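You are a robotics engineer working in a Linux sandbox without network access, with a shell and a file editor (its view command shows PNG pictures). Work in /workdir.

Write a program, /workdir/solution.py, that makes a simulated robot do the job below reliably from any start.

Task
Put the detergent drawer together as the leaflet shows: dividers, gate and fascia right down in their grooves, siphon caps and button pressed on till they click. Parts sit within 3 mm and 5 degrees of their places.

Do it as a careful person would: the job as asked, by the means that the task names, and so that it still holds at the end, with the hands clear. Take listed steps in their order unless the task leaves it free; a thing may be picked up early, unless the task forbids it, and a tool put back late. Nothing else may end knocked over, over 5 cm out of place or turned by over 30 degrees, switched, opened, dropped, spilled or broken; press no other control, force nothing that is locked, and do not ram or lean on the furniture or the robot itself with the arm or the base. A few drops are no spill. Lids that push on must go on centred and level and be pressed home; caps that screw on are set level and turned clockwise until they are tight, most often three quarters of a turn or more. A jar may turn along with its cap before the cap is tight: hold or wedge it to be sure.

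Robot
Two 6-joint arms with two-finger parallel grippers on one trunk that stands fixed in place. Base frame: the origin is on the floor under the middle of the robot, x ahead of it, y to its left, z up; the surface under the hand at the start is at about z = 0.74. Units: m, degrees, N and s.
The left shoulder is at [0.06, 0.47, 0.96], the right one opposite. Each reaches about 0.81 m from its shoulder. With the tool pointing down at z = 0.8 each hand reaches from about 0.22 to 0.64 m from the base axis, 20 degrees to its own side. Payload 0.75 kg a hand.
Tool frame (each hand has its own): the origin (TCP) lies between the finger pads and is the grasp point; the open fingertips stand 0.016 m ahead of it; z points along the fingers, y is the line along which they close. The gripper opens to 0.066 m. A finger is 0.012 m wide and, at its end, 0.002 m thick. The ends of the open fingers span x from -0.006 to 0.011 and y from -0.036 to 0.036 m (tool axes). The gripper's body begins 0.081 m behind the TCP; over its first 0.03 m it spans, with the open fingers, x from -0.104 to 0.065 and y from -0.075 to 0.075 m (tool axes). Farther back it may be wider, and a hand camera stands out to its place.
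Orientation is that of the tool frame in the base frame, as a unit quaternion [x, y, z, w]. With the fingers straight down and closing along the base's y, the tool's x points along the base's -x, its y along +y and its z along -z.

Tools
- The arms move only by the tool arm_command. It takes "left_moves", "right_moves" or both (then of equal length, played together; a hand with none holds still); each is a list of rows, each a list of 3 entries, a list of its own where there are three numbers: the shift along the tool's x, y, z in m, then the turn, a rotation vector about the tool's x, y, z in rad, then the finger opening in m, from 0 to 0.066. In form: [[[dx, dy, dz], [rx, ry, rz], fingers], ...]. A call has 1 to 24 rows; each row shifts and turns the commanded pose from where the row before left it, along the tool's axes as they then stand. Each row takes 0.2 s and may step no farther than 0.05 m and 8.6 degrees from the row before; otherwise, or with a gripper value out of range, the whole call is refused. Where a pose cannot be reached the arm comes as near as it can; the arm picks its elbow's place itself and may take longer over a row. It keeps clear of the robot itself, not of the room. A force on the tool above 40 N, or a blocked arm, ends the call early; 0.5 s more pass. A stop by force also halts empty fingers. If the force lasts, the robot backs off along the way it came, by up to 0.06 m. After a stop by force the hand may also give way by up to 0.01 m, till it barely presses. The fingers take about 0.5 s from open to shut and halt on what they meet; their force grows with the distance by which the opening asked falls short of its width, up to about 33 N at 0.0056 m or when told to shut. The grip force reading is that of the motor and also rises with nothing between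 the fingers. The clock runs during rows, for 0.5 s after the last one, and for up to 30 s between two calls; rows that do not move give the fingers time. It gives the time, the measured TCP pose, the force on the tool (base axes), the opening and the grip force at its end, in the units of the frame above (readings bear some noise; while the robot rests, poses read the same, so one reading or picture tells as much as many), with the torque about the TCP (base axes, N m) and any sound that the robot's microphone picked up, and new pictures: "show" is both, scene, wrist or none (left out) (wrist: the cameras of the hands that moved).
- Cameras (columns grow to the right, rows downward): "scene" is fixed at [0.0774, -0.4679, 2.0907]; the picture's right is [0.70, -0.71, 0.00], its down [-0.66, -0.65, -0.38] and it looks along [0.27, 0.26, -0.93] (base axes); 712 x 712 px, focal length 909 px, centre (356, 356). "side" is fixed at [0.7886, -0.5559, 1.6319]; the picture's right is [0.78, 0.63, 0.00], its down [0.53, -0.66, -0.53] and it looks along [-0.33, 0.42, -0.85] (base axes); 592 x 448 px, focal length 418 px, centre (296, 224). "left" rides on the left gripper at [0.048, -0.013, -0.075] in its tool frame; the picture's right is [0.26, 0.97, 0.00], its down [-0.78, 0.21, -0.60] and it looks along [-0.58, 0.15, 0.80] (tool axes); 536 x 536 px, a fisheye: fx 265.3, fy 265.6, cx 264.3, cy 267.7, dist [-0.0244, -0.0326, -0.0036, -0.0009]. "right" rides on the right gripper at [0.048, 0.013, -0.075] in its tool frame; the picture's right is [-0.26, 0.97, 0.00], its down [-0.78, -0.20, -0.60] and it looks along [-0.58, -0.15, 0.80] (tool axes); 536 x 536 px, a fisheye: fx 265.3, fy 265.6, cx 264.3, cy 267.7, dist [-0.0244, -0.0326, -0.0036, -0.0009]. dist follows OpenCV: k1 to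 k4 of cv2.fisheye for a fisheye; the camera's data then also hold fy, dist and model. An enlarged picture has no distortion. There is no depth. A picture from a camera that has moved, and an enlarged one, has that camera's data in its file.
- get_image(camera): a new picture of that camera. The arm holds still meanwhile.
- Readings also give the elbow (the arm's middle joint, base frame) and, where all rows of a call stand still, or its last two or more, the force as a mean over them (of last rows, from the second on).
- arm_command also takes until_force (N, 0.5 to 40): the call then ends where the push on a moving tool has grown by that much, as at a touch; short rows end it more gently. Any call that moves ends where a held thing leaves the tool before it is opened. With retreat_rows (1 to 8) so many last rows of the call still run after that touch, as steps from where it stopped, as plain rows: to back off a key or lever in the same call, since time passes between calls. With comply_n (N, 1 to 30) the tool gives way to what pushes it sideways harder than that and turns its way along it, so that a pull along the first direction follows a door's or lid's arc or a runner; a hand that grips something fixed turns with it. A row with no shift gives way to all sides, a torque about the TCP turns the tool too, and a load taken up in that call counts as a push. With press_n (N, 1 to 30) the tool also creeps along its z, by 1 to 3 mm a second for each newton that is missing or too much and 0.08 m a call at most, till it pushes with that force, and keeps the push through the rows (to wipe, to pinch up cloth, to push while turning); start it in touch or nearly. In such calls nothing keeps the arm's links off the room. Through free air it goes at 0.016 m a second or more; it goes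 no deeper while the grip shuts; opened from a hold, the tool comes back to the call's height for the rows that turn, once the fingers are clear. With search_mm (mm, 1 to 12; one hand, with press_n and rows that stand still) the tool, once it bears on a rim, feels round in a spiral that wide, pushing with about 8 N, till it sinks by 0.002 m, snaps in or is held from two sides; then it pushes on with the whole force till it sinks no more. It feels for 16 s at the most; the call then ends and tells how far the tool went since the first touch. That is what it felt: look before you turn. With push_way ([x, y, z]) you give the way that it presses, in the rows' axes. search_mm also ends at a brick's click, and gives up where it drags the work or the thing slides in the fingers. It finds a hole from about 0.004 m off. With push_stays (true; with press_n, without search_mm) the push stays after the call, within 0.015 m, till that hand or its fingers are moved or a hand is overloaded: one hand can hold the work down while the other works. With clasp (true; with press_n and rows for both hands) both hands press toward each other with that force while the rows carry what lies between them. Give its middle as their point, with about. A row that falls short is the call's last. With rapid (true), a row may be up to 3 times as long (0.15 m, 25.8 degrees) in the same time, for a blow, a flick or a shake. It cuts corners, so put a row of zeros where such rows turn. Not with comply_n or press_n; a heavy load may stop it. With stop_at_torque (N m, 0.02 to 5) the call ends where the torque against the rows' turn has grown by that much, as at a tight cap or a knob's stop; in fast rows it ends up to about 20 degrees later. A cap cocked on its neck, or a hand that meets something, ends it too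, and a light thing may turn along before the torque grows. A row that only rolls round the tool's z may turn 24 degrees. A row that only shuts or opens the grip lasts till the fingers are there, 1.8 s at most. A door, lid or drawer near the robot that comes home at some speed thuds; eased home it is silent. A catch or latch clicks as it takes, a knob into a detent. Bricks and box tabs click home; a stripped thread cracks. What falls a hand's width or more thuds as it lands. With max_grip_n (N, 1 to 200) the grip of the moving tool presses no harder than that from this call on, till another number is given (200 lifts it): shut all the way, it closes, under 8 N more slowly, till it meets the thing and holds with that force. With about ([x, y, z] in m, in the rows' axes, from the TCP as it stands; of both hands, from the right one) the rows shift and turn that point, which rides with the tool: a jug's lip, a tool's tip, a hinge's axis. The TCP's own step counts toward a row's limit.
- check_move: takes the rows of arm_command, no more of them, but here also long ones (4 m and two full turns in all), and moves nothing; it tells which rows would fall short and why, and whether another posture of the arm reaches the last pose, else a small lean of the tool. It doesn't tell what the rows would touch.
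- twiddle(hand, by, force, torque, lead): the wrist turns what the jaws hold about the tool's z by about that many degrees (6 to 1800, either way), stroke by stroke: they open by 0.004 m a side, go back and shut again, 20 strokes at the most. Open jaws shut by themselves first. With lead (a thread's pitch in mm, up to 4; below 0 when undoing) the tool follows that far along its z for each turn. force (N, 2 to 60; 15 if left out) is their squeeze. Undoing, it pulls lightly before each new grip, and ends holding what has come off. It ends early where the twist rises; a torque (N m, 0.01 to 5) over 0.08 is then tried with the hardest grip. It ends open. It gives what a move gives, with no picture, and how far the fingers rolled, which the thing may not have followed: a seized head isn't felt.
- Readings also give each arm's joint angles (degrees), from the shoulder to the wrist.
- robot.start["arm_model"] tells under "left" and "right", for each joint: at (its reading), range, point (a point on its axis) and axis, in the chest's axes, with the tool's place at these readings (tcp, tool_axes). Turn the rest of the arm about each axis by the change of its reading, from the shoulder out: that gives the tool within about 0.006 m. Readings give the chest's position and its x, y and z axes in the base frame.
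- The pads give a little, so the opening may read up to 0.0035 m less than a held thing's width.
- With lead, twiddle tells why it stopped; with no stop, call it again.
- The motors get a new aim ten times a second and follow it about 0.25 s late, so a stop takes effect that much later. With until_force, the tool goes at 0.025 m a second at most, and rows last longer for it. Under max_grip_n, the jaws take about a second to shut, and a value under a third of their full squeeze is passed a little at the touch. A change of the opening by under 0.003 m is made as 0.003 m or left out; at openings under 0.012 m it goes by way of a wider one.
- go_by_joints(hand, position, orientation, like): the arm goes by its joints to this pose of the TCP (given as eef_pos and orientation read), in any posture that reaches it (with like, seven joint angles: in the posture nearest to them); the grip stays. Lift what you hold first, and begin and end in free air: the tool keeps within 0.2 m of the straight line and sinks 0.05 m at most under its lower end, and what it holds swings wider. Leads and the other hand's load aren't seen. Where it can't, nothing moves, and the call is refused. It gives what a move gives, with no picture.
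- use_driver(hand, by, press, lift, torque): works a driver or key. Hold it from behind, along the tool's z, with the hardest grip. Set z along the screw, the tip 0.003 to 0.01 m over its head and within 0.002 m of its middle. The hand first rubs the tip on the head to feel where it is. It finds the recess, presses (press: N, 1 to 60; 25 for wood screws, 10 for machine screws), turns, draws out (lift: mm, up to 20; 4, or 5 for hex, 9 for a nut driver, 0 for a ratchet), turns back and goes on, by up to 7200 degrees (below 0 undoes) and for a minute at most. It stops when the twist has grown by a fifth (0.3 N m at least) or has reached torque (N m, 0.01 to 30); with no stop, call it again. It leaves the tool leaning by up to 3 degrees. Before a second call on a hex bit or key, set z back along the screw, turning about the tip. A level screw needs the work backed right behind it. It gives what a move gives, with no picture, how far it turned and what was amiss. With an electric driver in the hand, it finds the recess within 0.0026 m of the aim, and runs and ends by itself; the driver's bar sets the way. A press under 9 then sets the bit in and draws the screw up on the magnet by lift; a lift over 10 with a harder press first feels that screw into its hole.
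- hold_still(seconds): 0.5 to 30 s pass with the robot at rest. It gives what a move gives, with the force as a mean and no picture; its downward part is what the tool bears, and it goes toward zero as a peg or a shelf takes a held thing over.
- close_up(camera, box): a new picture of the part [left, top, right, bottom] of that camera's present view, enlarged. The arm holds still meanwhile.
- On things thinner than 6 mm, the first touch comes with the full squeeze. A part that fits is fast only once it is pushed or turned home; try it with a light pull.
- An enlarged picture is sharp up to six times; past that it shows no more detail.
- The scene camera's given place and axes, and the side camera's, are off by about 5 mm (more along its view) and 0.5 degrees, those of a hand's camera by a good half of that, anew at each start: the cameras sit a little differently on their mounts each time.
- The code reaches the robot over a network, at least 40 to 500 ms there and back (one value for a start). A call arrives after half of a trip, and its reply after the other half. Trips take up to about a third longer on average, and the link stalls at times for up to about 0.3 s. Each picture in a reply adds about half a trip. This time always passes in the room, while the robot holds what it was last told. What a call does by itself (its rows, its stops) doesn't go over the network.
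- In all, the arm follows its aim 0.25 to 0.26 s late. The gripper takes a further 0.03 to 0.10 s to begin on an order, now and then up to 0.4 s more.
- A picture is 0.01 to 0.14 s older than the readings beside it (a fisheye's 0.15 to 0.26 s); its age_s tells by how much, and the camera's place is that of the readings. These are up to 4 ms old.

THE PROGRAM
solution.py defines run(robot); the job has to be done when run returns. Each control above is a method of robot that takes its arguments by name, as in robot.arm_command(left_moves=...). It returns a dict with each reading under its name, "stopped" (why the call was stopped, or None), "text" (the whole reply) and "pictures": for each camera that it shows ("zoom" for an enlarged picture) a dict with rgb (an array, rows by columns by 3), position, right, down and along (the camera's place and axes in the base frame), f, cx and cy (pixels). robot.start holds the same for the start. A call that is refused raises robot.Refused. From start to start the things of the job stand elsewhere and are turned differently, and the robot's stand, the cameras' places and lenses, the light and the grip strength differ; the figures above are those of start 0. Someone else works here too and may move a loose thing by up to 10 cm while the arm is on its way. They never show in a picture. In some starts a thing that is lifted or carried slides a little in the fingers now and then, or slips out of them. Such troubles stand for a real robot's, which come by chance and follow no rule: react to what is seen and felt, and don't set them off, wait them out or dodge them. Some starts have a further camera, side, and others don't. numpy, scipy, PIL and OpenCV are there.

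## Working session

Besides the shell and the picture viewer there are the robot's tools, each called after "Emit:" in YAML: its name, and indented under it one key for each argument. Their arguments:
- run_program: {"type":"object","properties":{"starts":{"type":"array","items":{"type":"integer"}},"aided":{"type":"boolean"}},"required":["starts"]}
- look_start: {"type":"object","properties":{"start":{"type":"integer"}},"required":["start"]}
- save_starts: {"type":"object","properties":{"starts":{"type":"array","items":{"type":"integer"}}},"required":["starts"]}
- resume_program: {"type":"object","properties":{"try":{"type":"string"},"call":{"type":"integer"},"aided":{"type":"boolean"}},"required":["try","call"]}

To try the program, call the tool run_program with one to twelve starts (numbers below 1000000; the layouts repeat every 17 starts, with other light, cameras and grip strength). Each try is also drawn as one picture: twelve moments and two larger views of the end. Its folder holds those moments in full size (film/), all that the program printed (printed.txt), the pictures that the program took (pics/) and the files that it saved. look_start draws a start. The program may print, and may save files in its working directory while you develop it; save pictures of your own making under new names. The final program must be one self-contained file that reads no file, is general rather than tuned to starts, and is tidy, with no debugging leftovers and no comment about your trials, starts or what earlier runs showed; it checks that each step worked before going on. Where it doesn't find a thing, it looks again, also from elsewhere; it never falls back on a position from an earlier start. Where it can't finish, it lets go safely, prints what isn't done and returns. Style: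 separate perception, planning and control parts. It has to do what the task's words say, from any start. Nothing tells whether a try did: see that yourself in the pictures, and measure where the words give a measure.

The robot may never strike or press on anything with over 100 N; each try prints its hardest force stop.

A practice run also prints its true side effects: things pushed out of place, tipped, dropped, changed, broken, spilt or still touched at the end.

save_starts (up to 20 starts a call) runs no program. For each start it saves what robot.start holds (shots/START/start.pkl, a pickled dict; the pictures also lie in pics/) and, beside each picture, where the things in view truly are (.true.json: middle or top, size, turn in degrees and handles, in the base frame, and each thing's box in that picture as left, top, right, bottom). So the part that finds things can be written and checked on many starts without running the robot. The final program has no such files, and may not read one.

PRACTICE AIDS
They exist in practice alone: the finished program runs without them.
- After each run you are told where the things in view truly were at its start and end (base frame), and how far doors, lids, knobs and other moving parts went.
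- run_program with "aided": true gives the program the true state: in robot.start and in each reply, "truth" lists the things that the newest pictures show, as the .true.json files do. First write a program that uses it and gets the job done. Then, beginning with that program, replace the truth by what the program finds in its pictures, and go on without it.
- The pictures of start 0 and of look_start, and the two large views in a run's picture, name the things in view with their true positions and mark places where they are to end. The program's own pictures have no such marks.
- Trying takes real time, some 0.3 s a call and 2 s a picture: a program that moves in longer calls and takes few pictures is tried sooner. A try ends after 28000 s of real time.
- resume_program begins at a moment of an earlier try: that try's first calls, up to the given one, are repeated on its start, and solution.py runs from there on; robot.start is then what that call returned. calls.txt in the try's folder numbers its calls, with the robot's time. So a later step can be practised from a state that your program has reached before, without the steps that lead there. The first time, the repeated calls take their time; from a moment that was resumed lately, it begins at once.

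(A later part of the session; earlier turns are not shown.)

```bash
cd /workdir; cat src/55_stations.py
```

```text
MODEL_PLACE = flat_pose(0.4, 0, TABLE, 0)
POOR = -7.5


def flat_poses(xs, ys, yaws):
    """A grid of poses on the table."""
    poses = np.tile(np.array([flat_pose(0, 0, TABLE, yaw) for yaw in yaws]), (len(xs), len(ys), 1, 1, 1))
    poses[..., 0, 3], poses[..., 1, 3] = xs[:, None, None], ys[:, None]
    return poses


def footprint(corners):
    """Points, a centimetre apart, over the rectangle that these corners cover."""
    low, high = corners.min(0), corners.max(0)
    xs, ys = (np.linspace(a, b, int((b - a) / 0.01) + 2) for a, b in zip(low[:2], high[:2]))
    return np.array(box(xs, ys, (0,)))


def placed(poses, points):
    return np.swapaxes(poses[..., :3, :3] @ points.T + poses[..., :3, 3:], -1, -2)


def as_far_as(steps, step):
    """The relief of the drawer, at a model place, with all that the leaflet puts in before this step."""
    parts = [Thing(s.name, MODEL_PLACE @ s.seat) for s in steps[:steps.index(step)]]
    return Relief([Thing("drawer", MODEL_PLACE)] + parts)


def step_quality(step, choices, relief, arms, stations):
    """How well a step can be done with the drawer at each of these stations."""
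    best = np.full(len(stations), -np.inf)
    for choice in choices:
        quality = choice.quality + choice.leaving(MODEL_PLACE @ step.seat, relief, step.release)[0]
        quality = (quality + sight_quality(choice.arm, step.name, choice.grips)).ravel()
        rows = np.argsort(-quality)[:80]
        rows = rows[quality[rows] > -np.inf]
        if len(rows):
            tools = stations[:, None] @ choice.tools(step.seat).reshape(-1, 4, 4)[rows]
            best = np.maximum(best, (quality[rows] + reach_quality(choice.arm, tools)).max(1))
    if step.clicks:
        tops = placed(stations, apply(step.seat, KINDS[step.name].top[None]))[:, 0]
        best += np.max([pressing_tools(arm, tops, (0, 180))[1].max(1) for arm in arms], 0)
    return best


class Stations:
    """Places to which the drawer can be slid, on a grid through the place where it stands."""

    CELL, TURN = 0.015, 10

    def __init__(self, world):
        drawer = world.drawer
        (x, y), yaw = drawer.pose()[:2, 3], heading(drawer.pose()[:3, 0])
        steps = [np.arange(min(round((low - at) / self.CELL), -1), max(round((high - at) / self.CELL), 1) + 1)
                 for at, low, high in ((x, 0.29, 0.56), (y, -0.22, 0.16))]
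        steps.append(np.arange(-180, 180, self.TURN) // self.TURN)
        self.here = tuple(-axis[0] for axis in steps)
        self.axes = x + steps[0] * self.CELL, y + steps[1] * self.CELL, yaw + steps[2] * self.TURN
        self.poses = flat_poses(*self.axes)
        self.world = world
        self.relief = Relief(world.obstacles(but=world.with_parts(drawer)))
        outline = footprint(drawer.kind.corners)
        self.outline = outline[(np.abs(outline) > np.abs(outline).max(0) - 0.002)[:, :2].any(1)]
        self.crowding = self._crowding(self.poses, self.outline)

    def _crowding(self, poses, outline):
        """From 0 with room all round, over 1 close to something, to 100 in its way or off the table."""
        points = placed(poses, outline)
        low, near, wide = (self.relief.under(points, margin).max(-1) - TABLE for margin in (2, 9, 25))
        inside = (points[..., 0] - self.world.edge[0] - self.world.edge[1] * points[..., 1]).min(-1)
        return 100.0 * ((low > 0.002) | (inside < 0.005)) + (near > 0.002) + 2 * (wide > 0.03) + (inside < 0.03)

    def qualities(self, step, choices, relief, arms):
        """How well a step can be done at every third station."""
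        chosen = (self.crowding < 100) & (np.indices(self.crowding.shape).sum(0) % 3 == sum(self.here) % 3)
        chosen[self.here] = True
        quality = np.full(chosen.shape, -np.inf)
        quality[chosen] = step_quality(step, choices, relief, arms, self.poses[chosen])
        for part in self.world.loose(step.name):
            if not part.held:
                local = placed(np.linalg.inv(self.poses[chosen]), apply(part.pose(), part.kind.skin[::8]))
                distance = norm(np.maximum(np.abs(local[..., :2]) - self.outline[:, :2].max(0), 0), axis=-1).min(1)
                quality[chosen] -= 5 * (1 - ramp(distance, 0.01, 0.055)) ** 2
        if step.name == "fascia":
            quality[chosen] += self.room_for_fascia(step, self.poses[chosen])
        return quality

    def room_for_fascia(self, step, poses):
        """From 0 where the fascia, which juts out and reaches down to the table, has room, to -inf where not."""
        crowding = self._crowding(poses, footprint(apply(step.seat, KINDS[step.name].corners)))
        return np.where(crowding < 100, -2 * crowding, -np.inf)

    def _brushing(self, poses):
        """What it costs to pass close by something, most of all by a loose part, which may roll away or topple."""
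        points, parts = placed(poses, self.outline), Relief([part for part in self.world.loose() if not part.held])
        return sum(cost * (relief.under(points, margin).max(-1) > TABLE + 0.002)
                   for relief, margin, cost in ((self.relief, 9, 12), (parts, 20, 40), (parts, 10, 120)))

    def _tolls(self, choices):
        """For the best grips on the drawer: what it costs to be at each station with it."""
        ranked = sorted(((quality, choice, k) for choice in choices for k, quality in enumerate(choice.quality)),
                        key=lambda grip: -grip[0])[:60]
        near = ndimage.binary_dilation(self.crowding < 100) | (np.abs(
            np.moveaxis(np.indices(self.crowding.shape), 0, -1) - self.here).max(-1) < 3)
        tolls = np.full((len(ranked),) + near.shape, np.inf, np.float32)
        passing = 1 + 2 * self.crowding[near] + self._brushing(self.poses[near])
        for toll, (_, choice, k) in zip(tolls, ranked):
            tools = self.poses[near] @ choice.grips.poses[k]
            toll[near] = passing - reach_quality(choice.arm, tools)
        return ranked, tolls / 100

    def plan_slide(self, choices, qualities):
        """A grip on the drawer, and its way to where the first of the steps can be done and all suit best; or None."""
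        if not choices:
            return None
        overall = 0.3 * self.crowding
        for rank, quality in enumerate(q for q in qualities if q.max() > -np.inf):
            weight, most = (0.85 ** (rank - 1), 5) if rank else (2, 10)
            overall = overall + weight * np.clip(quality.max() - quality, 0.7, most)
        possible = qualities[0] > -np.inf
        ranked, tolls = self._tolls(choices)
        costs = np.full(tolls.shape, np.inf, np.float32)
        costs[(slice(None),) + self.here] = [-0.5 * quality for quality, _, _ in ranked]
        neighbours = ndimage.generate_binary_structure(3, 1)[None]
        for _ in range(40):
            costs = np.minimum(costs, ndimage.minimum_filter(costs, footprint=neighbours, mode="nearest") + tolls)
        cells = np.moveaxis(np.indices(possible.shape), 0, -1)
        ideal = cells.reshape(-1, 3)[np.argmin(np.where(possible, overall, np.inf))]
        total = costs + np.where(possible, overall, 1000 + self.crowding + np.abs(cells - ideal).sum(-1))
        grip, *cell = np.unravel_index(total.argmin(), total.shape)
        way = [tuple(cell)]
        while way[-1] != self.here:
            around = [tuple(np.clip(np.add(way[-1], move), 0, np.array(possible.shape) - 1))
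                      for move in box(*[(-1, 0, 1)] * 3)]
            way.append(min(around, key=lambda cell: costs[grip][cell]))
        if len(way) == 1:
            return None
        marks = np.array([[axis[k] for axis, k in zip(self.axes, cell)] for cell in way[::-1]])
        marks[1:-1] = (marks[:-2] + 2 * marks[1:-1] + marks[2:]) / 4
        plan = Plan(-total.min(), ranked[grip][1], ranked[grip][2], self.poses[tuple(cell)])
        plan.way, plan.cell = [flat_pose(x, y, TABLE, yaw) for x, y, yaw in marks], tuple(cell)
        return plan


def free_spots(world, relief, kind, rest):
    """Poses in which a thing rests so on a level spot, and how much room there is around each."""
    spots = flat_poses(np.arange(0.27, 0.6, 0.025), np.arange(-0.5, 0.5, 0.025), np.arange(0, 360, 22.5))
    spots, T = spots.reshape(-1, 4, 4), kind.resting(rest, 0, 0, 0)
    points = placed(spots, footprint(apply(T, kind.corners)))
    floor = ground(slabs(world.things), spots[:, :3, 3])
    flat = (relief.under(points, 10).max(1) < floor + 0.002) & (relief.under(points, 1).min(1) > floor - 0.002)
    inside = (points[..., 0] - world.edge[0] - world.edge[1] * points[..., 1]).min(1)
    flat &= inside > 0.04
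    goals = spots[flat] @ T
    goals[:, 2, 3] += floor[flat] - TABLE
    quality = -sum(ramp(relief.under(points[flat], margin).max(1) - floor[flat], 0.003, 0.04)
                   for margin in (20, 35, 55))
    for part in set(world.loose()) & set(relief.bodies):
        quality -= 2 * (1 - ramp(norm(points[flat] - part.middle(), axis=-1).min(1) - part.kind.radius, 0.03, 0.08))
    for offset in 0.025 * np.array([X, -X, Y, -Y]):
        quality -= 2 * (relief.under(goals[:, :3, 3] + goals[:, :3, :3] @ kind.centre + offset, 1) < floor[flat] - 0.002)
    quality -= 2 * (1 - ramp(norm(points[flat] - world.drawer.middle(), axis=-1).min(1), 0.135, 0.17))
    quality -= 2 * ramp(np.abs(goals[:, 1, 3]), 0.3, 0.5) + 2 * (1 - ramp(inside[flat], 0.04, 0.11))
    rows = np.argsort(-quality + 0.3 * np.random.default_rng(0).random(len(quality)))[:1200]
    return goals[rows], quality[rows]


def over_drawer(world, tools):
    """From 0 to 1: how far a leaning hand hangs into the circle in which the drawer turns."""
    hands = tools[..., :3, 3] - 0.11 * tools[..., :3, 2]
    return ramp(lean(tools), 15, 35) * (1 - ramp(norm((hands - world.drawer.middle())[..., :2], axis=-1), 0.17, 0.27))


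def plan_setting_down(arms, step, choices, step_relief, world):
    """A way to put a part down so that it can be taken to its seat from there, or at least be stood up; or None."""
    kind, grips = KINDS[step.name], GRIPS[step.name]
    thing = max(choices, key=lambda choice: choice.quality.max()).thing
    choices = [choice for choice in choices if choice.thing is thing]
    others = world.obstacles(but=[thing])
    relief = Relief(others)
    onward = leaving_quality(MODEL_PLACE @ step.seat @ grips.poses, grips.widths, step_relief, step.release)[0]
    onward = np.tile(onward.reshape(kind.turns, -1).max(0), kind.turns) + sight_quality(arms[0], step.name, grips)
    in_stages = thing.sprawls() and len(kind.steady) == len(kind.rests)
    if in_stages:
        onward = np.maximum(onward, leaving_quality(MODEL_PLACE @ grips.poses, grips.widths, Relief([]), 0.002)[0] - 6)
    offers = []
    for rest in kind.steady:
        T = kind.resting(rest, 0, 0, 0)
        goals, quality = free_spots(world, relief, kind, rest)
        alone = Relief([Thing(step.name, MODEL_PLACE @ T)])
        again = taking_quality(MODEL_PLACE @ T @ grips.poses, grips, Relief([]), alone) + onward
        rows = np.argsort(-again)[:60]
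        tools = goals[:, None] @ grips.poses[rows]
        hemmed = relief.overlap(tools.reshape(-1, 4, 4), HAND_CORNERS, 14).reshape(tools.shape[:2]) > -0.003
        again = again[rows] - 2 * over_drawer(world, tools) - 5 * hemmed
        quality += np.max([(again + reach_quality(arm, tools)).max(1) for arm in arms], 0)
        now = thing.pose()
        quality -= 3 * (norm(goals[:, :3, 3] - now[:3, 3], axis=1) < 0.06) * (goals[:, :3, 2] @ now[:3, 2] > 0.8)
        there = np.full(len(goals), -np.inf)
        for choice in choices:
            first = (choice.quality + choice.leaving(MODEL_PLACE @ T, Relief([]), 0.002)[0]).ravel()
            rows = np.argsort(-first)[:60]
            tools = goals[:, None] @ choice.tools(np.eye(4)).reshape(-1, 4, 4)[rows]
            there = np.maximum(there, (first[rows] + reach_quality(choice.arm, tools)).max(1))
        offers += [offer for offer in zip(quality + there, goals) if offer[0] > -np.inf]
    for _, goal in sorted(offers, key=lambda offer: -offer[0])[:40]:
        plan = plan_move(choices, goal, relief, 0.002, by_sight=False)
        if plan:
            there = Thing(step.name, plan.goal)
            for choice in choices_for(arms, [there], others + [there]):
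                seated = choice.leaving(MODEL_PLACE @ step.seat, step_relief, step.release)[0][:, choice.grips.seats]
                stood_up = choice.leaving(MODEL_PLACE, Relief([]), 0.002)[0]
                if np.isfinite(seated).any() or in_stages and there.lies() and np.isfinite(stood_up).any():
                    return plan
    return None


def plan_putting_aside(world, arms, steps, part):
    """A way to put down elsewhere a part whose turn has not yet come; or None."""
    step = next(step for step in steps if step.name == part.name and not step.done)
    choices = choices_for(arms, [part], world.obstacles())
    return plan_setting_down(arms, step, choices, as_far_as(steps, step), world) if choices else None


def plan_clearing(world, arms, steps, step):
    """A way to put aside another part that keeps the gripper from this step's part; or None."""
    def ease(but):
        bodies = world.obstacles(but + world.with_parts(world.drawer))
        return max((choice.quality.max() for choice in choices_for(arms, wanted, bodies)), default=-100)

    wanted = world.loose(step.name)
    near = [part for part in world.loose() if part not in wanted and not part.held
            and any(norm(part.middle() - thing.middle()) < part.kind.radius + thing.kind.radius + 0.08
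                    for thing in wanted)]
    for part in sorted(near, key=lambda part: -ease([part])):
        if ease([part]) > ease([]) + 1 or ease(near) > ease([]) + 50:
            plan = plan_putting_aside(world, arms, steps, part)
            if plan:
                return plan
    return None


def plan_seating(world, arms, step, station):
    """The best way to take a step's part to its seat, were the drawer at this station; or None."""
    drawer = world.drawer
    here, drawer.frame.T = drawer.frame.T, station
    try:
        choices = choices_for(arms, world.loose(step.name), world.obstacles())
        return plan_move(choices, station @ step.seat, Relief(world.obstacles()), step.release)
    finally:
        drawer.frame.T = here


def plan_sliding(world, arms, step, stations, qualities):
    """A way to slide the drawer to a station that keeps its promise when all around it is counted in; or None."""
    choices = choices_for(arms, [world.drawer], world.obstacles())
    quality, cells = qualities[0], np.indices(qualities[0].shape)
    for _ in range(12):
        slide = stations.plan_slide(choices, qualities)
        if not slide or quality[slide.cell] == -np.inf:
            return slide
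        there = plan_seating(world, arms, step, slide.goal)
        worth = there.quality if there else -np.inf
        note("  station", slide.goal[:2, 3], round(heading(slide.goal[:3, 0])), quality[slide.cell].round(1), round(worth, 1))  #DEV
        if worth > quality[slide.cell] - 2:
            return slide
        near = (np.abs(np.moveaxis(cells, 0, -1) - slide.cell) <= (3, 3, 2)).all(-1)
        near[stations.here] = False
        quality[near] = np.minimum(quality[near], worth)
        if not quality[stations.here] < quality.max() - 2.5:
            break
    return None


def plan_next(world, arms, steps, step, done_before):
    """What to do next for a step, and the plan for it.

    That is to "seat" or "set down" its part, to "slide" the drawer, or to "clear" or "save" another part.
    """
    def want(step):
        anywhere = world.obstacles(but=world.with_parts(world.drawer))
        return step, choices_for(arms, world.loose(step.name), anywhere), as_far_as(steps, step), arms

    for arm in arms:
        if arm.holds and arm.holds.name != step.name:
            return "clear", plan_putting_aside(world, arms, steps, arm.holds) or plan_putting_away(world, arm)
    if step.name != "cap" and done_before.count("save") < 3 and not any(arm.holds for arm in arms):
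        for cap in world.loose("cap"):
            detour = at_brink(cap, Relief(world.boards)) and plan_putting_aside(world, arms, steps, cap)
            if detour:
                return "save", detour
    choices, step_relief = choices_for(arms, world.loose(step.name), world.obstacles()), as_far_as(steps, step)
    plan, stations = plan_seating(world, arms, step, world.drawer.pose()), Stations(world)
    quality = stations.qualities(*want(step))
    if step.name == "fascia" and done_before.count("slide") < 4:
        plan = plan if stations.room_for_fascia(step, world.drawer.pose()[None]) > -np.inf else None
    if not plan:
        quality[stations.here] = -np.inf
    if any(choice.thing.astray for choice in choices):
        detour = None if plan else plan_setting_down(arms, step, choices, step_relief, world)
        if plan or detour:
            return ("seat", plan) if plan else ("set down", detour)
    note("next", step.name, plan and round(plan.quality, 1), quality[stations.here].round(1), "best", quality.max().round(1))  #DEV
    if quality.max() < POOR and "clear" not in done_before:
        detour = plan_clearing(world, arms, steps, step)
        if detour:
            return "clear", detour
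    if quality.max() < POOR and choices and "set down" not in done_before:
        detour = plan_setting_down(arms, step, choices, step_relief, world)
        if detour and detour.quality > quality.max() + 1.5:
            return "set down", detour
    if quality[stations.here] < quality.max() - 2.5 and not (plan and "slide" in done_before):
        qualities = [quality] + [stations.qualities(*want(later)) for later in steps[steps.index(step) + 1:]]
        slide = plan_sliding(world, arms, step, stations, qualities)
        if slide:
            return "slide", slide
    if plan:
        return "seat", plan
    detour = choices and plan_setting_down(arms, step, choices, step_relief, world)
    if not detour and choices and choices[0].thing.held:
        detour = plan_putting_away(world, choices[0].arm)
    detour = detour or plan_clearing(world, arms, steps, step)
    if not detour:
        raise Trouble("there is no way to get the %s to its place" % step.name)
    return "set down", detour


def plan_freeing(world, arms, step):
    """A way to slide the drawer off whatever may be under its fascia; or None."""
    stations = Stations(world)
    room = stations.room_for_fascia(step, stations.poses) - np.where(stations.crowding < 100, 0, np.inf)
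    if room[stations.here] > min(room.max(), 0) - 1:
        return None
    room[stations.here] = -np.inf
    return stations.plan_slide(choices_for(arms, [world.drawer], world.obstacles()), [room])


def plan_again(world, plan, step):
    """The plan brought up to date with what was seen since; None if it has lost much of its worth."""
    relief = Relief(world.obstacles(but=[plan.thing]))
    choices = choices_for([plan.arm], [plan.thing], world.obstacles())
    if step:
        fresh = plan_move(choices, world.drawer.pose() @ step.seat, relief, step.release)
    else:
        fresh = plan_move(choices, plan.goal, relief, 0.002, by_sight=False)
    return fresh if fresh and fresh.quality > plan.quality - 3 else None


def plan_putting_away(world, arm):
    """The best free spot on which to put what an arm holds; askew if it has turned too far between the pads."""
    kind, relief = arm.holds.kind, Relief(world.obstacles())
    choices, closing = choices_for([arm], [arm.holds], []), arm.holds.frame.T[1, :3]
    offers = []
    for tilt, rest in itertools.product(range(-180, 180, 15), kind.rests):
        R = rest @ rot(closing, tilt)
        tool = pose(rotation=R) @ inverse(arm.holds.frame.T)
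        offers += [(abs(tilt) + lean(tool) / 2, R)] * int(level_enough(tool, 50))
    for limit, (_, R) in itertools.product((0.002, 0.02), sorted(offers, key=lambda offer: offer[0])):
        goals, quality = free_spots(world, relief, kind, R)
        quality += reach_quality(arm, goals @ inverse(arm.holds.frame.T))
        for row in np.argsort(-quality)[:20]:
            plan = plan_move(choices, goals[row], relief, limit, by_sight=False)
            if plan:
                return plan
    raise Trouble("there is no room to lay down the %s" % arm.holds.name)


def plan_end_views(arm, cap):
    """Tool poses, the best first, from which the hand's camera faces an end of a lying cap."""
    axis, start = cap.pose()[:3, 2], arm.tool()
    eye = arm.camera.frame.world()[:3, 3] - cap.middle()
    offers = []
    for offset in (0.08, -0.08, 0.11, -0.11, 0.14, -0.14):
        shift = (offset * unit(axis * (1, 1, 0)) - eye) * (1, 1, 0)
        sight = eye + shift - np.sign(offset) * 0.02 * axis
        facing, ahead = np.sign(offset) * unit(sight) @ axis, -unit(sight) @ arm.camera.frame.world()[:3, 2]
        tool = shifted(start, shift)
        quality = min(facing, 0.55) + 0.3 * min(ahead, 0.8) - norm(shift) / 3 + 0.04 * reach_quality(arm, tool[None])[0]
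        if facing > 0.4 and quality > -np.inf and trunk_clearance(arm, tool[None])[0] > 0.025:
            offers.append((quality, tool))
    return [tool for _, tool in sorted(offers, key=lambda offer: -offer[0])]


def apart(tools, other):
    """For each tool pose, how far its hand stays from the other arm."""
    elbow, wrist = other.kinematics.links(other.q)[1][2:4]
    points = np.vstack([apply(other.tool(), HAND_POINTS[::3]), np.linspace(elbow, wrist, 12)])
    return cKDTree(points).query(placed(tools, HAND_CORNERS))[0].min(-1)


def plan_side_view(watcher, holder, relief):
    """A way for the free hand to where its camera sees the part in the other one from the side; or None."""
    def axes(ahead, up):
        return np.c_[unit(np.cross(np.cross(ahead, up), ahead)), unit(np.cross(ahead, up)), ahead]

    thing, hand = holder.holds, Body(hand_shapes(holder.width), holder.frame)
    camera, points = watcher.camera.nominal, apply(thing.pose(), thing.kind.skin[:40])
    gaze = axes(unit(unit(FINGERTIP - camera[:3, 3]) + 0.6 * Z), X)
    offers = []
    for yaw, dip, distance in itertools.product(range(0, 360, 15), (20, 28, 36, 44), (0.2, 0.25, 0.3, 0.36)):
        sight = rot(Z, yaw) @ rot(Y, dip) @ X
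        eye = thing.middle() - distance * sight
        turns = np.array([rot(sight, roll) @ axes(sight, Z) @ gaze.T for roll in (0, -30, 30, -60, 60)])
        tools = np.array([pose(eye - R @ camera[:3, 3], R) for R in turns])
        quality = reach_quality(watcher, tools) + (lean(tools) / 52) ** 2 - np.array([0, 0.05, 0.05, 0.2, 0.2])
        if quality.max() > -np.inf:
            hidden = cast([hand, *relief.bodies], eye, unit(points - eye))[0] < norm(points - eye, axis=1)
            quality += 3 * abs(sight @ holder.tool()[:3, 1]) - dip / 30 - 6 * distance - 6 * hidden.mean()
            offers += [offer for offer in zip(quality, tools) if offer[0] > -np.inf]
    for _, tool in sorted(offers, key=lambda offer: -offer[0]):
        if relief.rise(tool[None], WIDEST, 14)[0] < -0.02 and apart(tool[None], holder)[0] > 0.12:
            way = plan_way(watcher, tool, relief)
            passed = np.array([watcher.calibration.true_pose(q) for q in way])
            if watcher.can_follow(way) and apart(passed, holder).min() > 0.1:
                return way
    return None


def plan_search(world, arms):
    """Arms and tool poses from which a hand's camera looks down on the boards and on the table between them."""
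    spots = [board.middle() for board in world.boards]
    spots += [np.array([x, y, TABLE]) for x in (0.3, 0.5) for y in (-0.4, -0.2, 0, 0.2, 0.4)]
    turns = np.array([pose(rotation=rot(Z, yaw) @ DOWN @ rot(Y, tilt))
                      for yaw in range(0, 360, 30) for tilt in (0, 15)])
    for spot in spots:
        offers = []
        for arm in arms:
            tools = turns.copy()
            tools[:, :3, 3] = spot - turns[:, :3, :3] @ apply(arm.camera.nominal, (0, -0.05, 0.25))
            offers += [(quality, arm, tool) for quality, tool in zip(reach_quality(arm, tools), tools)
                       if quality > -np.inf and not arm.holds]
        if offers:
            yield max(offers, key=lambda offer: offer[0])[1:]


class Entry:
    """A held part's way into its guide; poses and shifts of the part are in the drawer's frame."""

    HEDGES = ((0, 0), (0, 0), (-2.5, 0), (2.5, 0), (0, 1.8), (0, -1.8), (-4.5, 0), (4.5, 0))

    def __init__(self, step, plan, drawer):
        self.step, self.arm, self.thing, self.drawer = step, plan.arm, plan.thing, drawer
        self.goal = inverse(drawer.pose()) @ plan.goal
        self.sight = (self.goal @ inverse(self.thing.frame.T) @ self.arm.camera.frame.T)[:3, 3] - self.goal[:3, 3]
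        self.vary()

    def vary(self):
        """Chooses the step's next try: each approach in turn, with the aim moved along or across the line of sight."""
        approaches = sorted(self.step.approaches, key=lambda approach: -approach.low @ self.sight)
        tries = list(itertools.product(self.HEDGES, approaches))
        (along, across), self.approach = tries[self.step.tries % len(tries)]
        self.feet = np.array([self.approach.low, -self.approach.low]) @ self.goal[:3, :3]
        x, y = unit(self.sight[:2])
        shift = self.approach.play * (along * x - across * y, along * y + across * x)
        self.mouth = self.approach.start(shifted(self.goal, np.r_[shift, self.step.entry]))

    def way(self):
        return self.drawer.pose()[:3, :3] @ self.approach.way

    def tool_for(self, T):
        return self.drawer.pose() @ T @ inverse(self.thing.frame.T)

    def tool_before(self, distance):
        return self.tool_for(shifted(self.mouth, -distance * self.approach.way))

    def tool_aloft(self):
        return shifted(self.tool_before(0.009), 0.024 * Z)

    def feet_from(self, T):
        return apply(inverse(self.drawer.pose()) @ self.thing.pose(), self.feet) - apply(T, self.feet)

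    def off_line(self):
        """How far the feet, going on as they are, would miss their marks, in shares of the play."""
        misses, way = self.feet_from(self.mouth), self.approach.way
        return np.abs((misses - misses[:, 2:] / way[2] * way)[:, :2] / self.approach.play).max()

    def depths(self):
        return self.step.entry - self.feet_from(self.goal)[:, 2]

    def depth(self):
        return self.depths().min()

    def tips_over(self):
        """Whether the high corner hangs while the low one goes on, so that the part turns between the pads."""
        leeway = 0.0012 + np.radians(0.8) * 2 * norm(self.approach.low)
        return np.subtract(*self.depths()) > np.ptp(apply(self.mouth, self.feet)[:, 2]) + leeway

    def hangs(self):
        """Whether a tilted part's low corner has stayed on top of its guide."""
        return bool(self.approach.tilt) and self.depths()[0] < 0.66 * self.approach.depth

    def in_guide(self):
        return np.abs(self.feet_from(self.goal)[:, :2]).max() < (0.007 if self.step.clicks else 0.0035)

    def region(self):
        guide = apply(self.drawer.pose() @ self.goal, self.thing.kind.corners)
        return np.vstack([self.thing.corners(), guide, cube(guide.mean(0), 0.04)])

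    def detail(self):
        """What to enlarge besides: a small part, or the end of the fascia that enters first."""
        foot = apply(self.drawer.pose() @ self.mouth, self.feet[0])
        if self.step.clicks:
            return np.vstack([self.thing.corners(), cube(foot, 0.006)])
        if self.step.name == "fascia":
            return cube(foot + 0.02 * Z, 0.025)
```

```bash
cd /workdir; cat src/47_world.py
```

```text
# ======================================================================================
# Perception: keeping track of everything
# ======================================================================================

FIRM_GRIP = (1.0, 0.5, 0.8, 1.2, 2, 1.2)


class Trouble(Exception):
    """A step did not go as planned."""


def cube(middle, half):
    return middle + np.array(box(*[(-half, half)] * 3))


class World:
    """The things on the table, as the fixed cameras and the hands' cameras show them."""

    REGION = np.array(box((0.2, 0.72), (-0.62, 0.48), (TABLE + BOARD,)))

    def __init__(self, robot):
        self.camera = FixedCamera(robot, "scene")
        self.things, self.fixtures, self.edge = [], [], None

    def named(self, name):
        return [thing for thing in self.things if thing.name == name]

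    @property
    def drawer(self):
        return self.named("drawer")[0]

    @property
    def boards(self):
        return [thing for thing in self.things if thing.kind.tone == "wood"]

    def loose(self, name=None):
        """The parts, or those of one name, that are not yet in their seats."""
        return [thing for thing in self.things
                if not thing.seated and thing.name not in FURNITURE and name in (None, thing.name)]

    def holder_of(self, thing):
        """The drawer or board that a part is in, or all but touches; or None."""
        for holder in self.named("drawer") + self.boards:
            points, bounds = apply(inverse(holder.pose()) @ thing.pose(), thing.kind.skin), holder.kind.corners
            if ((points > bounds.min(0) - 0.005) & (points < bounds.max(0) + 0.005)).all(1).any():
                return holder
        return None

    def obstacles(self, but=()):
        return [thing for thing in self.things if not thing.held and thing not in but] + self.fixtures

    def survey(self, parts, zoom=3):
        """Finds the furniture and these loose parts from above, with the arms out of the way."""
        view = self.camera.view(self.REGION, zoom)
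        if self.edge is None:
            self._place_camera(view)
        chart = Chart(view)
        self.edge = chart.edge if self.edge is None else self.edge
        found, cloth = self._find_drawer(view, chart), chart.cloth()
        if cloth:
            chart.strike_out(cloth)
        find_all(FURNITURE[1:], view, chart, found, self.things)
        names = [thing.name for thing in found]
        found += [thing for thing in self.things if thing.held or thing.name in FURNITURE and thing.name not in names]
        self._find_loose(view, chart, found, parts)
        if not self.fixtures:
            self.fixtures = [self._side_wall()] + [cloth] * bool(cloth)
        note("survey", [(t.name, round(t.score, 2)) for t in found])  #DEV

    def _place_camera(self, view):
        """Corrects the fixed camera's pose by the drawer and the boards, which stand flat on the table."""
        chart = Chart(view)
        found = self._find_drawer(view, chart)
        find_all(FURNITURE[1:3], view, chart, found)
        for thing in found:
            thing.loosen(15, 0.02, 0.02, 3)
        fit([view], found, [view.frame] + [thing.frame for thing in found], reach=0.004)

    def _find_drawer(self, view, chart):
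        """The drawer, and what is in it."""
        if not self.named("drawer"):
            found = []
            find_all(["drawer"], view, chart, found)
            if not found:
                raise Trouble("the drawer is not to be seen")
            return found
        drawer, parts = self.drawer, self.with_parts(self.drawer)[1:]
        white = chart.maps["white"]
        chart.maps["white"] = np.maximum(white, chart.maps["blue"] * any(part.name == "cover" for part in parts))
        guesses = [shifted(T, Z * (TABLE - T[2, 3])) for T in chart.guesses(drawer.kind, [], 3)]
        guesses += [T @ pose(rotation=rot(Z, 180)) for T in guesses]
        chart.maps["white"] = white
        drawer.score = best_fit(view, drawer, [drawer.pose()] + guesses, [], 0.012, parts)
        if drawer.score < 0.25:
            raise Trouble("the drawer is not to be seen")
        chart.strike_out(drawer, tones=("white", "grey"))
        for part in parts:
            chart.strike_out(part, 3, ("grey", part.kind.tone))
        return [drawer] + parts

    def search_from(self, arm, parts):
        """Looks for those of these parts that are missing with a hand's camera."""
        region = apply(arm.camera.frame.world(), box((-0.3, 0.3), (-0.3, 0.3), (0.3,)))
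        view = self.look(arm, region)[0]
        chart = Chart(view)
        for thing in self.things:
            if thing.kind.tone != "wood":
                chart.strike_out(thing)
        self._find_loose(view, chart, self.things, parts)

    def _find_loose(self, view, chart, known, names):
        """Makes the known things, and those of these names that the view shows beside them, all there is."""
        missing = [name for name in KINDS for _ in range(names.count(name) - [t.name for t in known].count(name))]
        find_all(missing, view, chart, known, self.things)
        self.things = known
        for thing in known:
            if thing.frame.parent is None:
                thing.square_up()
                if thing.name == "cap" and thing.lies():
                    thing.loosen(1, 1, 0.5, 1)
                    tell_ends(view, thing, fit([view], [thing], [thing.frame], known, 0.001))

    def _side_wall(self):
        """The table ends at a wall on the right: the hands stay near the things on that side."""
        y = min(thing.corners()[:, 1].min() for thing in self.things) / MM - 140
        return Body(solids("other", box((-100, 1000), (y - 200, y), (0, 2000))), Frame(np.eye(4)))

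    def look(self, arm, points, detail=None, sought=None, checked=None, doubted=False, aloft=False):
        """Fits the tool and the things in view to the hand's pictures of some points, and of a detail.

        A thing that is sought may have been moved, and if doubted may lie another way round;
        one that is checked may stand off its seat. Aloft, what the hand holds touches nothing else.
        """
        views = [arm.view(region) for region in (points, detail) if region is not None]
        view, tool, doubt = views[0], arm.frame, arm.loosen()
        seen = self._shown_by(view)
        standing = [thing for thing in seen if not thing.held]
        movable = [thing for thing in seen if thing in (arm.holds, checked) or not (thing.seated or thing.held)]
        for thing in self.things:
            thing.score = 0.0
        if not standing:
            return views
        distance = min(norm(thing.middle() - view.frame.world()[:3, 3]) for thing in standing)
        shift, turn = np.sqrt(np.diag(doubt).reshape(2, 3).max(1))
        reach = 3 * np.hypot(shift, turn * distance)
        if reach > 0.006:
            search(view, standing, [tool], seen, reach, np.degrees(2.5 * turn))
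        if sought in standing:
            sought.loosen(15, 0.05, 0.1, 8) if sought.name in FURNITURE else sought.loosen(15, 3, 1, 8)
            search(view, [t for t in self.with_parts(sought) if t in seen], [sought.frame], seen, 0.02, 12)
            if doubted and sought.name not in FURNITURE:
                sought.square_up()
                reconsider(view, sought, rivals(sought, self.things, view.frame.world()[:3, 3]), seen)
        for thing in standing:
            if thing.name == "drawer" or thing.name == "long divider" and thing is sought:
                self._try_lengthwise(view, thing, seen, 15 if thing.name == "drawer" else 90 if doubted else 30)
        if checked in seen:
            self._try_heights(view, checked, seen)
        if sought and arm.holds in seen:
            self._find_in_hand(views[-1], arm.holds, seen)
            if aloft:
                self._find_slide(views[-1], arm.holds, seen)
        for thing in movable:
            self._loosen(thing, tool, thing is sought or thing is checked)
        outcome = fit(views, seen, [tool] + [thing.frame for thing in movable], (), 0.003, 0.0008)
        for thing in seen:
            thing.score = outcome.score(thing)
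            thing.lay_on(self.things, view.frame.world()[:3, 3])
        if max(thing.score for thing in standing) > 0.3:
            arm.calibration.learn(tool.T, outcome.covariance[:6, :6])
        show(views, outcome, arm, seen)  #DEV
        for thing in seen:
            if thing.seated or thing.held and not aloft:
                continue
            if thing.name == "cap":
                tell_ends(views[-1], thing, outcome)
            elif thing.name == "fascia" and thing.pose()[2, 2] > 0.8:
                tell_faces(view, thing, seen)
        return views

    def _shown_by(self, view):
        return [thing for thing in self.things if thing.name != "leaflet"
                and view.contains(view.project(apply(thing.pose(), thing.kind.skin)), -20).sum() > 4]

    def watch(self, watcher, thing, view):
        """Finds how a part lies between the pads, from its own hand's view and one from the side."""
        side = watcher.view(cube(thing.middle(), max(0.04, 0.8 * thing.kind.radius)))
        pads = thing.frame.parent.T @ pose(PADS)
        seen, T, tried = self._shown_by(side), thing.frame.T, []
        watcher.frame.expect((3, 3, 3, 1, 1, 1))
        backdrop = fit([side], self.with_parts(self.drawer), [watcher.frame], seen, 0.006, 0.0008)
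        stride = min(np.degrees(0.005 / thing.kind.radius), 12)
        for turn, across, along in box((0, -1, 1, -2, 2), (0, -5, 5), (0, -5, 5)):
            thing.frame.T = turned(shifted(T, np.array([across, 0, along]) * MM), rot(Y, turn * stride), PADS)
            thing.loosen_about(pads, (3, 0.4, 3, 1, 6, 1))
            merit = fit([side, view], [thing], [thing.frame], self.things, 0.003, 0.0015).merit(thing)
            tried.append((merit - 4 * any((turn, across, along)), thing.frame.T))
        thing.frame.T = max(tried, key=lambda rival: rival[0])[1]
        thing.loosen_about(pads, FIRM_GRIP)
        outcome = fit([side, view], [thing], [thing.frame], self.things, 0.0015, 0.0008)
        outcome.groups += backdrop.groups  #DEV
        show([side, view], outcome, watcher, seen)  #DEV
        note("watched", difference(pose(PADS), thing.frame.T @ inverse(T) @ pose(PADS)) / MM_DEG, np.sort([m for m, _ in tried])[::-1][:45:4].round())  #DEV

    def hangs(self, holder, view, start, end):
        """Whether a holder has come up, whole or tipping, with a part that the tool drew from a start to an end."""
        T, bounds, rise = holder.pose(), holder.kind.corners, (end - start)[2, 3]
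        guesses, tried = [T, end @ inverse(start) @ T], []
        for way in (X, -X, Y, -Y):
            edge = way * (bounds @ way).max()
            lever = (edge - apply(inverse(T), start[:3, 3])) @ way
            guesses += [T @ turned(np.eye(4), exp_rot(np.cross(Z, way) * rise / lever), edge)] if lever > 0.09 else []
        for guess in guesses:
            holder.frame.T = guess
            holder.loosen(8, 0.4, 1, 5) if guess is T else holder.loosen(6, 4, 4, 4)
            search(view, [holder], [holder.frame], self.things, 0.01, 5)
            outcome = fit([view], self.with_parts(holder), [holder.frame], self.things, 0.004)
            raised = (holder.pose() @ inverse(T) @ start - start)[2, 3] > max(0.4 * rise, 0.005)
            tried.append((outcome.merit(holder) * (outcome.score(holder) > 0.3), raised))
        holder.frame.T = T
        note("hangs", round(rise / MM), np.array(tried).T.ravel().round())  #DEV
        up, down = (max([merit for merit, raised in tried if raised == case], default=0) for case in (True, False))
        return up > 1.2 * down + 5

    def with_parts(self, thing):
        return [other for other in self.things if thing.frame in other.frame.chain()]

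    def _try_lengthwise(self, view, thing, others, span):
        """A long thing's long edges fit wherever it is along its length: tries it up to so many millimetres off.

        The long divider, which only its ribs tell from its reverse, is also tried end for end.
        """
        bodies = [part for part in self.with_parts(thing) if part in others]
        T, tried = thing.frame.T, []
        turns, tilt = ((0,), 0.05) if thing.name == "drawer" else ((0, 180), 0.5)
        for turn, shift in itertools.product(turns, range(-span, span + 1, 3)):
            thing.frame.T = T @ pose(shift * MM * X, rot(Z, turn))
            thing.loosen(2, tilt, 0.1, 0.5)
            outcome = fit([view], bodies, [thing.frame], others, 0.002, 0.002)
            merit = sum(map(outcome.merit, bodies))
            if len(turns) > 1:
                merit += outcome.merit(thing, lambda edges: np.abs(edges.along[:, 0]) < 0.5)
            tried.append((merit - 0.1 * abs(shift), thing.frame.T) if shift or turn else (merit + 2, T))
        thing.frame.T = max(tried, key=lambda rival: rival[0])[1]
        if (np.array(gap(T, thing.frame.T)) > (0.001, 90)).any(): note("lengthwise", thing.name, (difference(T, thing.frame.T) / MM_DEG)[[0, 5]], np.array([m for m, _ in tried]).round())  #DEV

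    def _try_heights(self, view, thing, others):
        """A part may have stuck on its way down."""
        T, tried = thing.frame.T, []
        for height in (0, 5, 10, 16, 22, 28, 33, 38):
            thing.frame.T = shifted(T, height * MM * Z)
            self._loosen(thing, None, True)
            merit = fit([view], [thing], [thing.frame], others, 0.002, 0.002).merit(thing)
            tried.append((merit - 3 - 0.1 * height, thing.frame.T) if height else (merit, T))
        thing.frame.T = max(tried, key=lambda rival: rival[0])[1]
        if thing.frame.T is not T: note("heights", np.array([m for m, _ in tried]))  #DEV

    @staticmethod
    def _find_in_hand(view, thing, others):
        """A held thing may have slid or turned between the pads."""
        T, pads = thing.frame.T, thing.frame.parent.T @ pose(PADS)
        thing.loosen_about(pads, FIRM_GRIP)
        outcome = fit([view], [thing], [thing.frame], others, 0.002, 0.001)
        best = (outcome.merit(thing) + 2 + 0.05 * outcome.amount(thing), T)
        thing.frame.T = thing.as_gripped
        thing.loosen_about(pads, FIRM_GRIP)
        merit = fit([view], [thing], [thing.frame], others, 0.002, 0.001).merit(thing)
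        best = max(best, (merit, thing.frame.T), key=lambda rival: rival[0])
        thing.frame.T = T
        thing.loosen_about(pads, (3, 0.5, 2, 1.5, 6, 1.5))
        for angle, across, along in itertools.product((0, -4, 4, -9, 9), (0, -4, 4), (0, 4)):
            thing.frame.T = turned(shifted(T, np.array([across, 0, along]) * MM), rot(Y, angle), PADS)
            merit = fit([view], [thing], [thing.frame], others, 0.002, 0.001).merit(thing)
            slid = norm(apply(thing.frame.T @ inverse(T), PADS) - PADS) / MM
            best = max(best, (merit - 0.25 * slid ** 2, thing.frame.T), key=lambda rival: rival[0])
        thing.frame.T = best[1]
        note("  in hand", difference(T @ inverse(T) @ pose(PADS), best[1] @ inverse(T) @ pose(PADS)) / MM_DEG)  #DEV

    @staticmethod
    def _find_slide(view, thing, others):
        """A plate that has slid down looks like one that is off centre; but the pads keep it centred."""
        T, tool = thing.frame.T, thing.frame.parent.T
        square, down, tried = thing.between_pads(T), unit(-tool[2, :3] * (1, 0, 1)), []
        for slide in (0, 4):
            thing.frame.T = shifted(square, slide * MM * down)
            thing.loosen_about(tool @ pose(PADS, np.c_[np.cross(Y, down), Y, down]), (1, 0.15, 4, 0.7, 2, 0.7))
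            merit = fit([view], [thing], [thing.frame], others, 0.002, 0.0008).merit(thing)
            tried.append((merit - slide / 4, thing.frame.T))
        slid = max(tried, key=lambda rival: rival[0])[1]
        thing.frame.T = slid if norm(apply(slid @ inverse(square), PADS) - PADS) > 0.002 else T
        if thing.frame.T is not T: note("slid in hand", (apply(slid @ inverse(square), PADS) - PADS) / MM)  #DEV

    @staticmethod
    def _loosen(thing, tool, unsure):
        if thing.held:
            thing.loosen_about(tool.T @ pose(PADS), FIRM_GRIP)
        elif thing.kind.tone == "wood":
            thing.loosen(0.5, 0.05, 0.1, 0.2)
        elif thing.name == "drawer":
            thing.loosen(5 if unsure else 2, 0.05, 0.1, 3 if unsure else 1)
        elif thing.seated:
            thing.loosen(*((2, 1, 4, 2) if thing.name == "cover" else (0.35, 1, 5, 0.7)))
        else:
            thing.loosen(5 if unsure else 1.5, 2, 0.7, 4 if unsure else 2)
```

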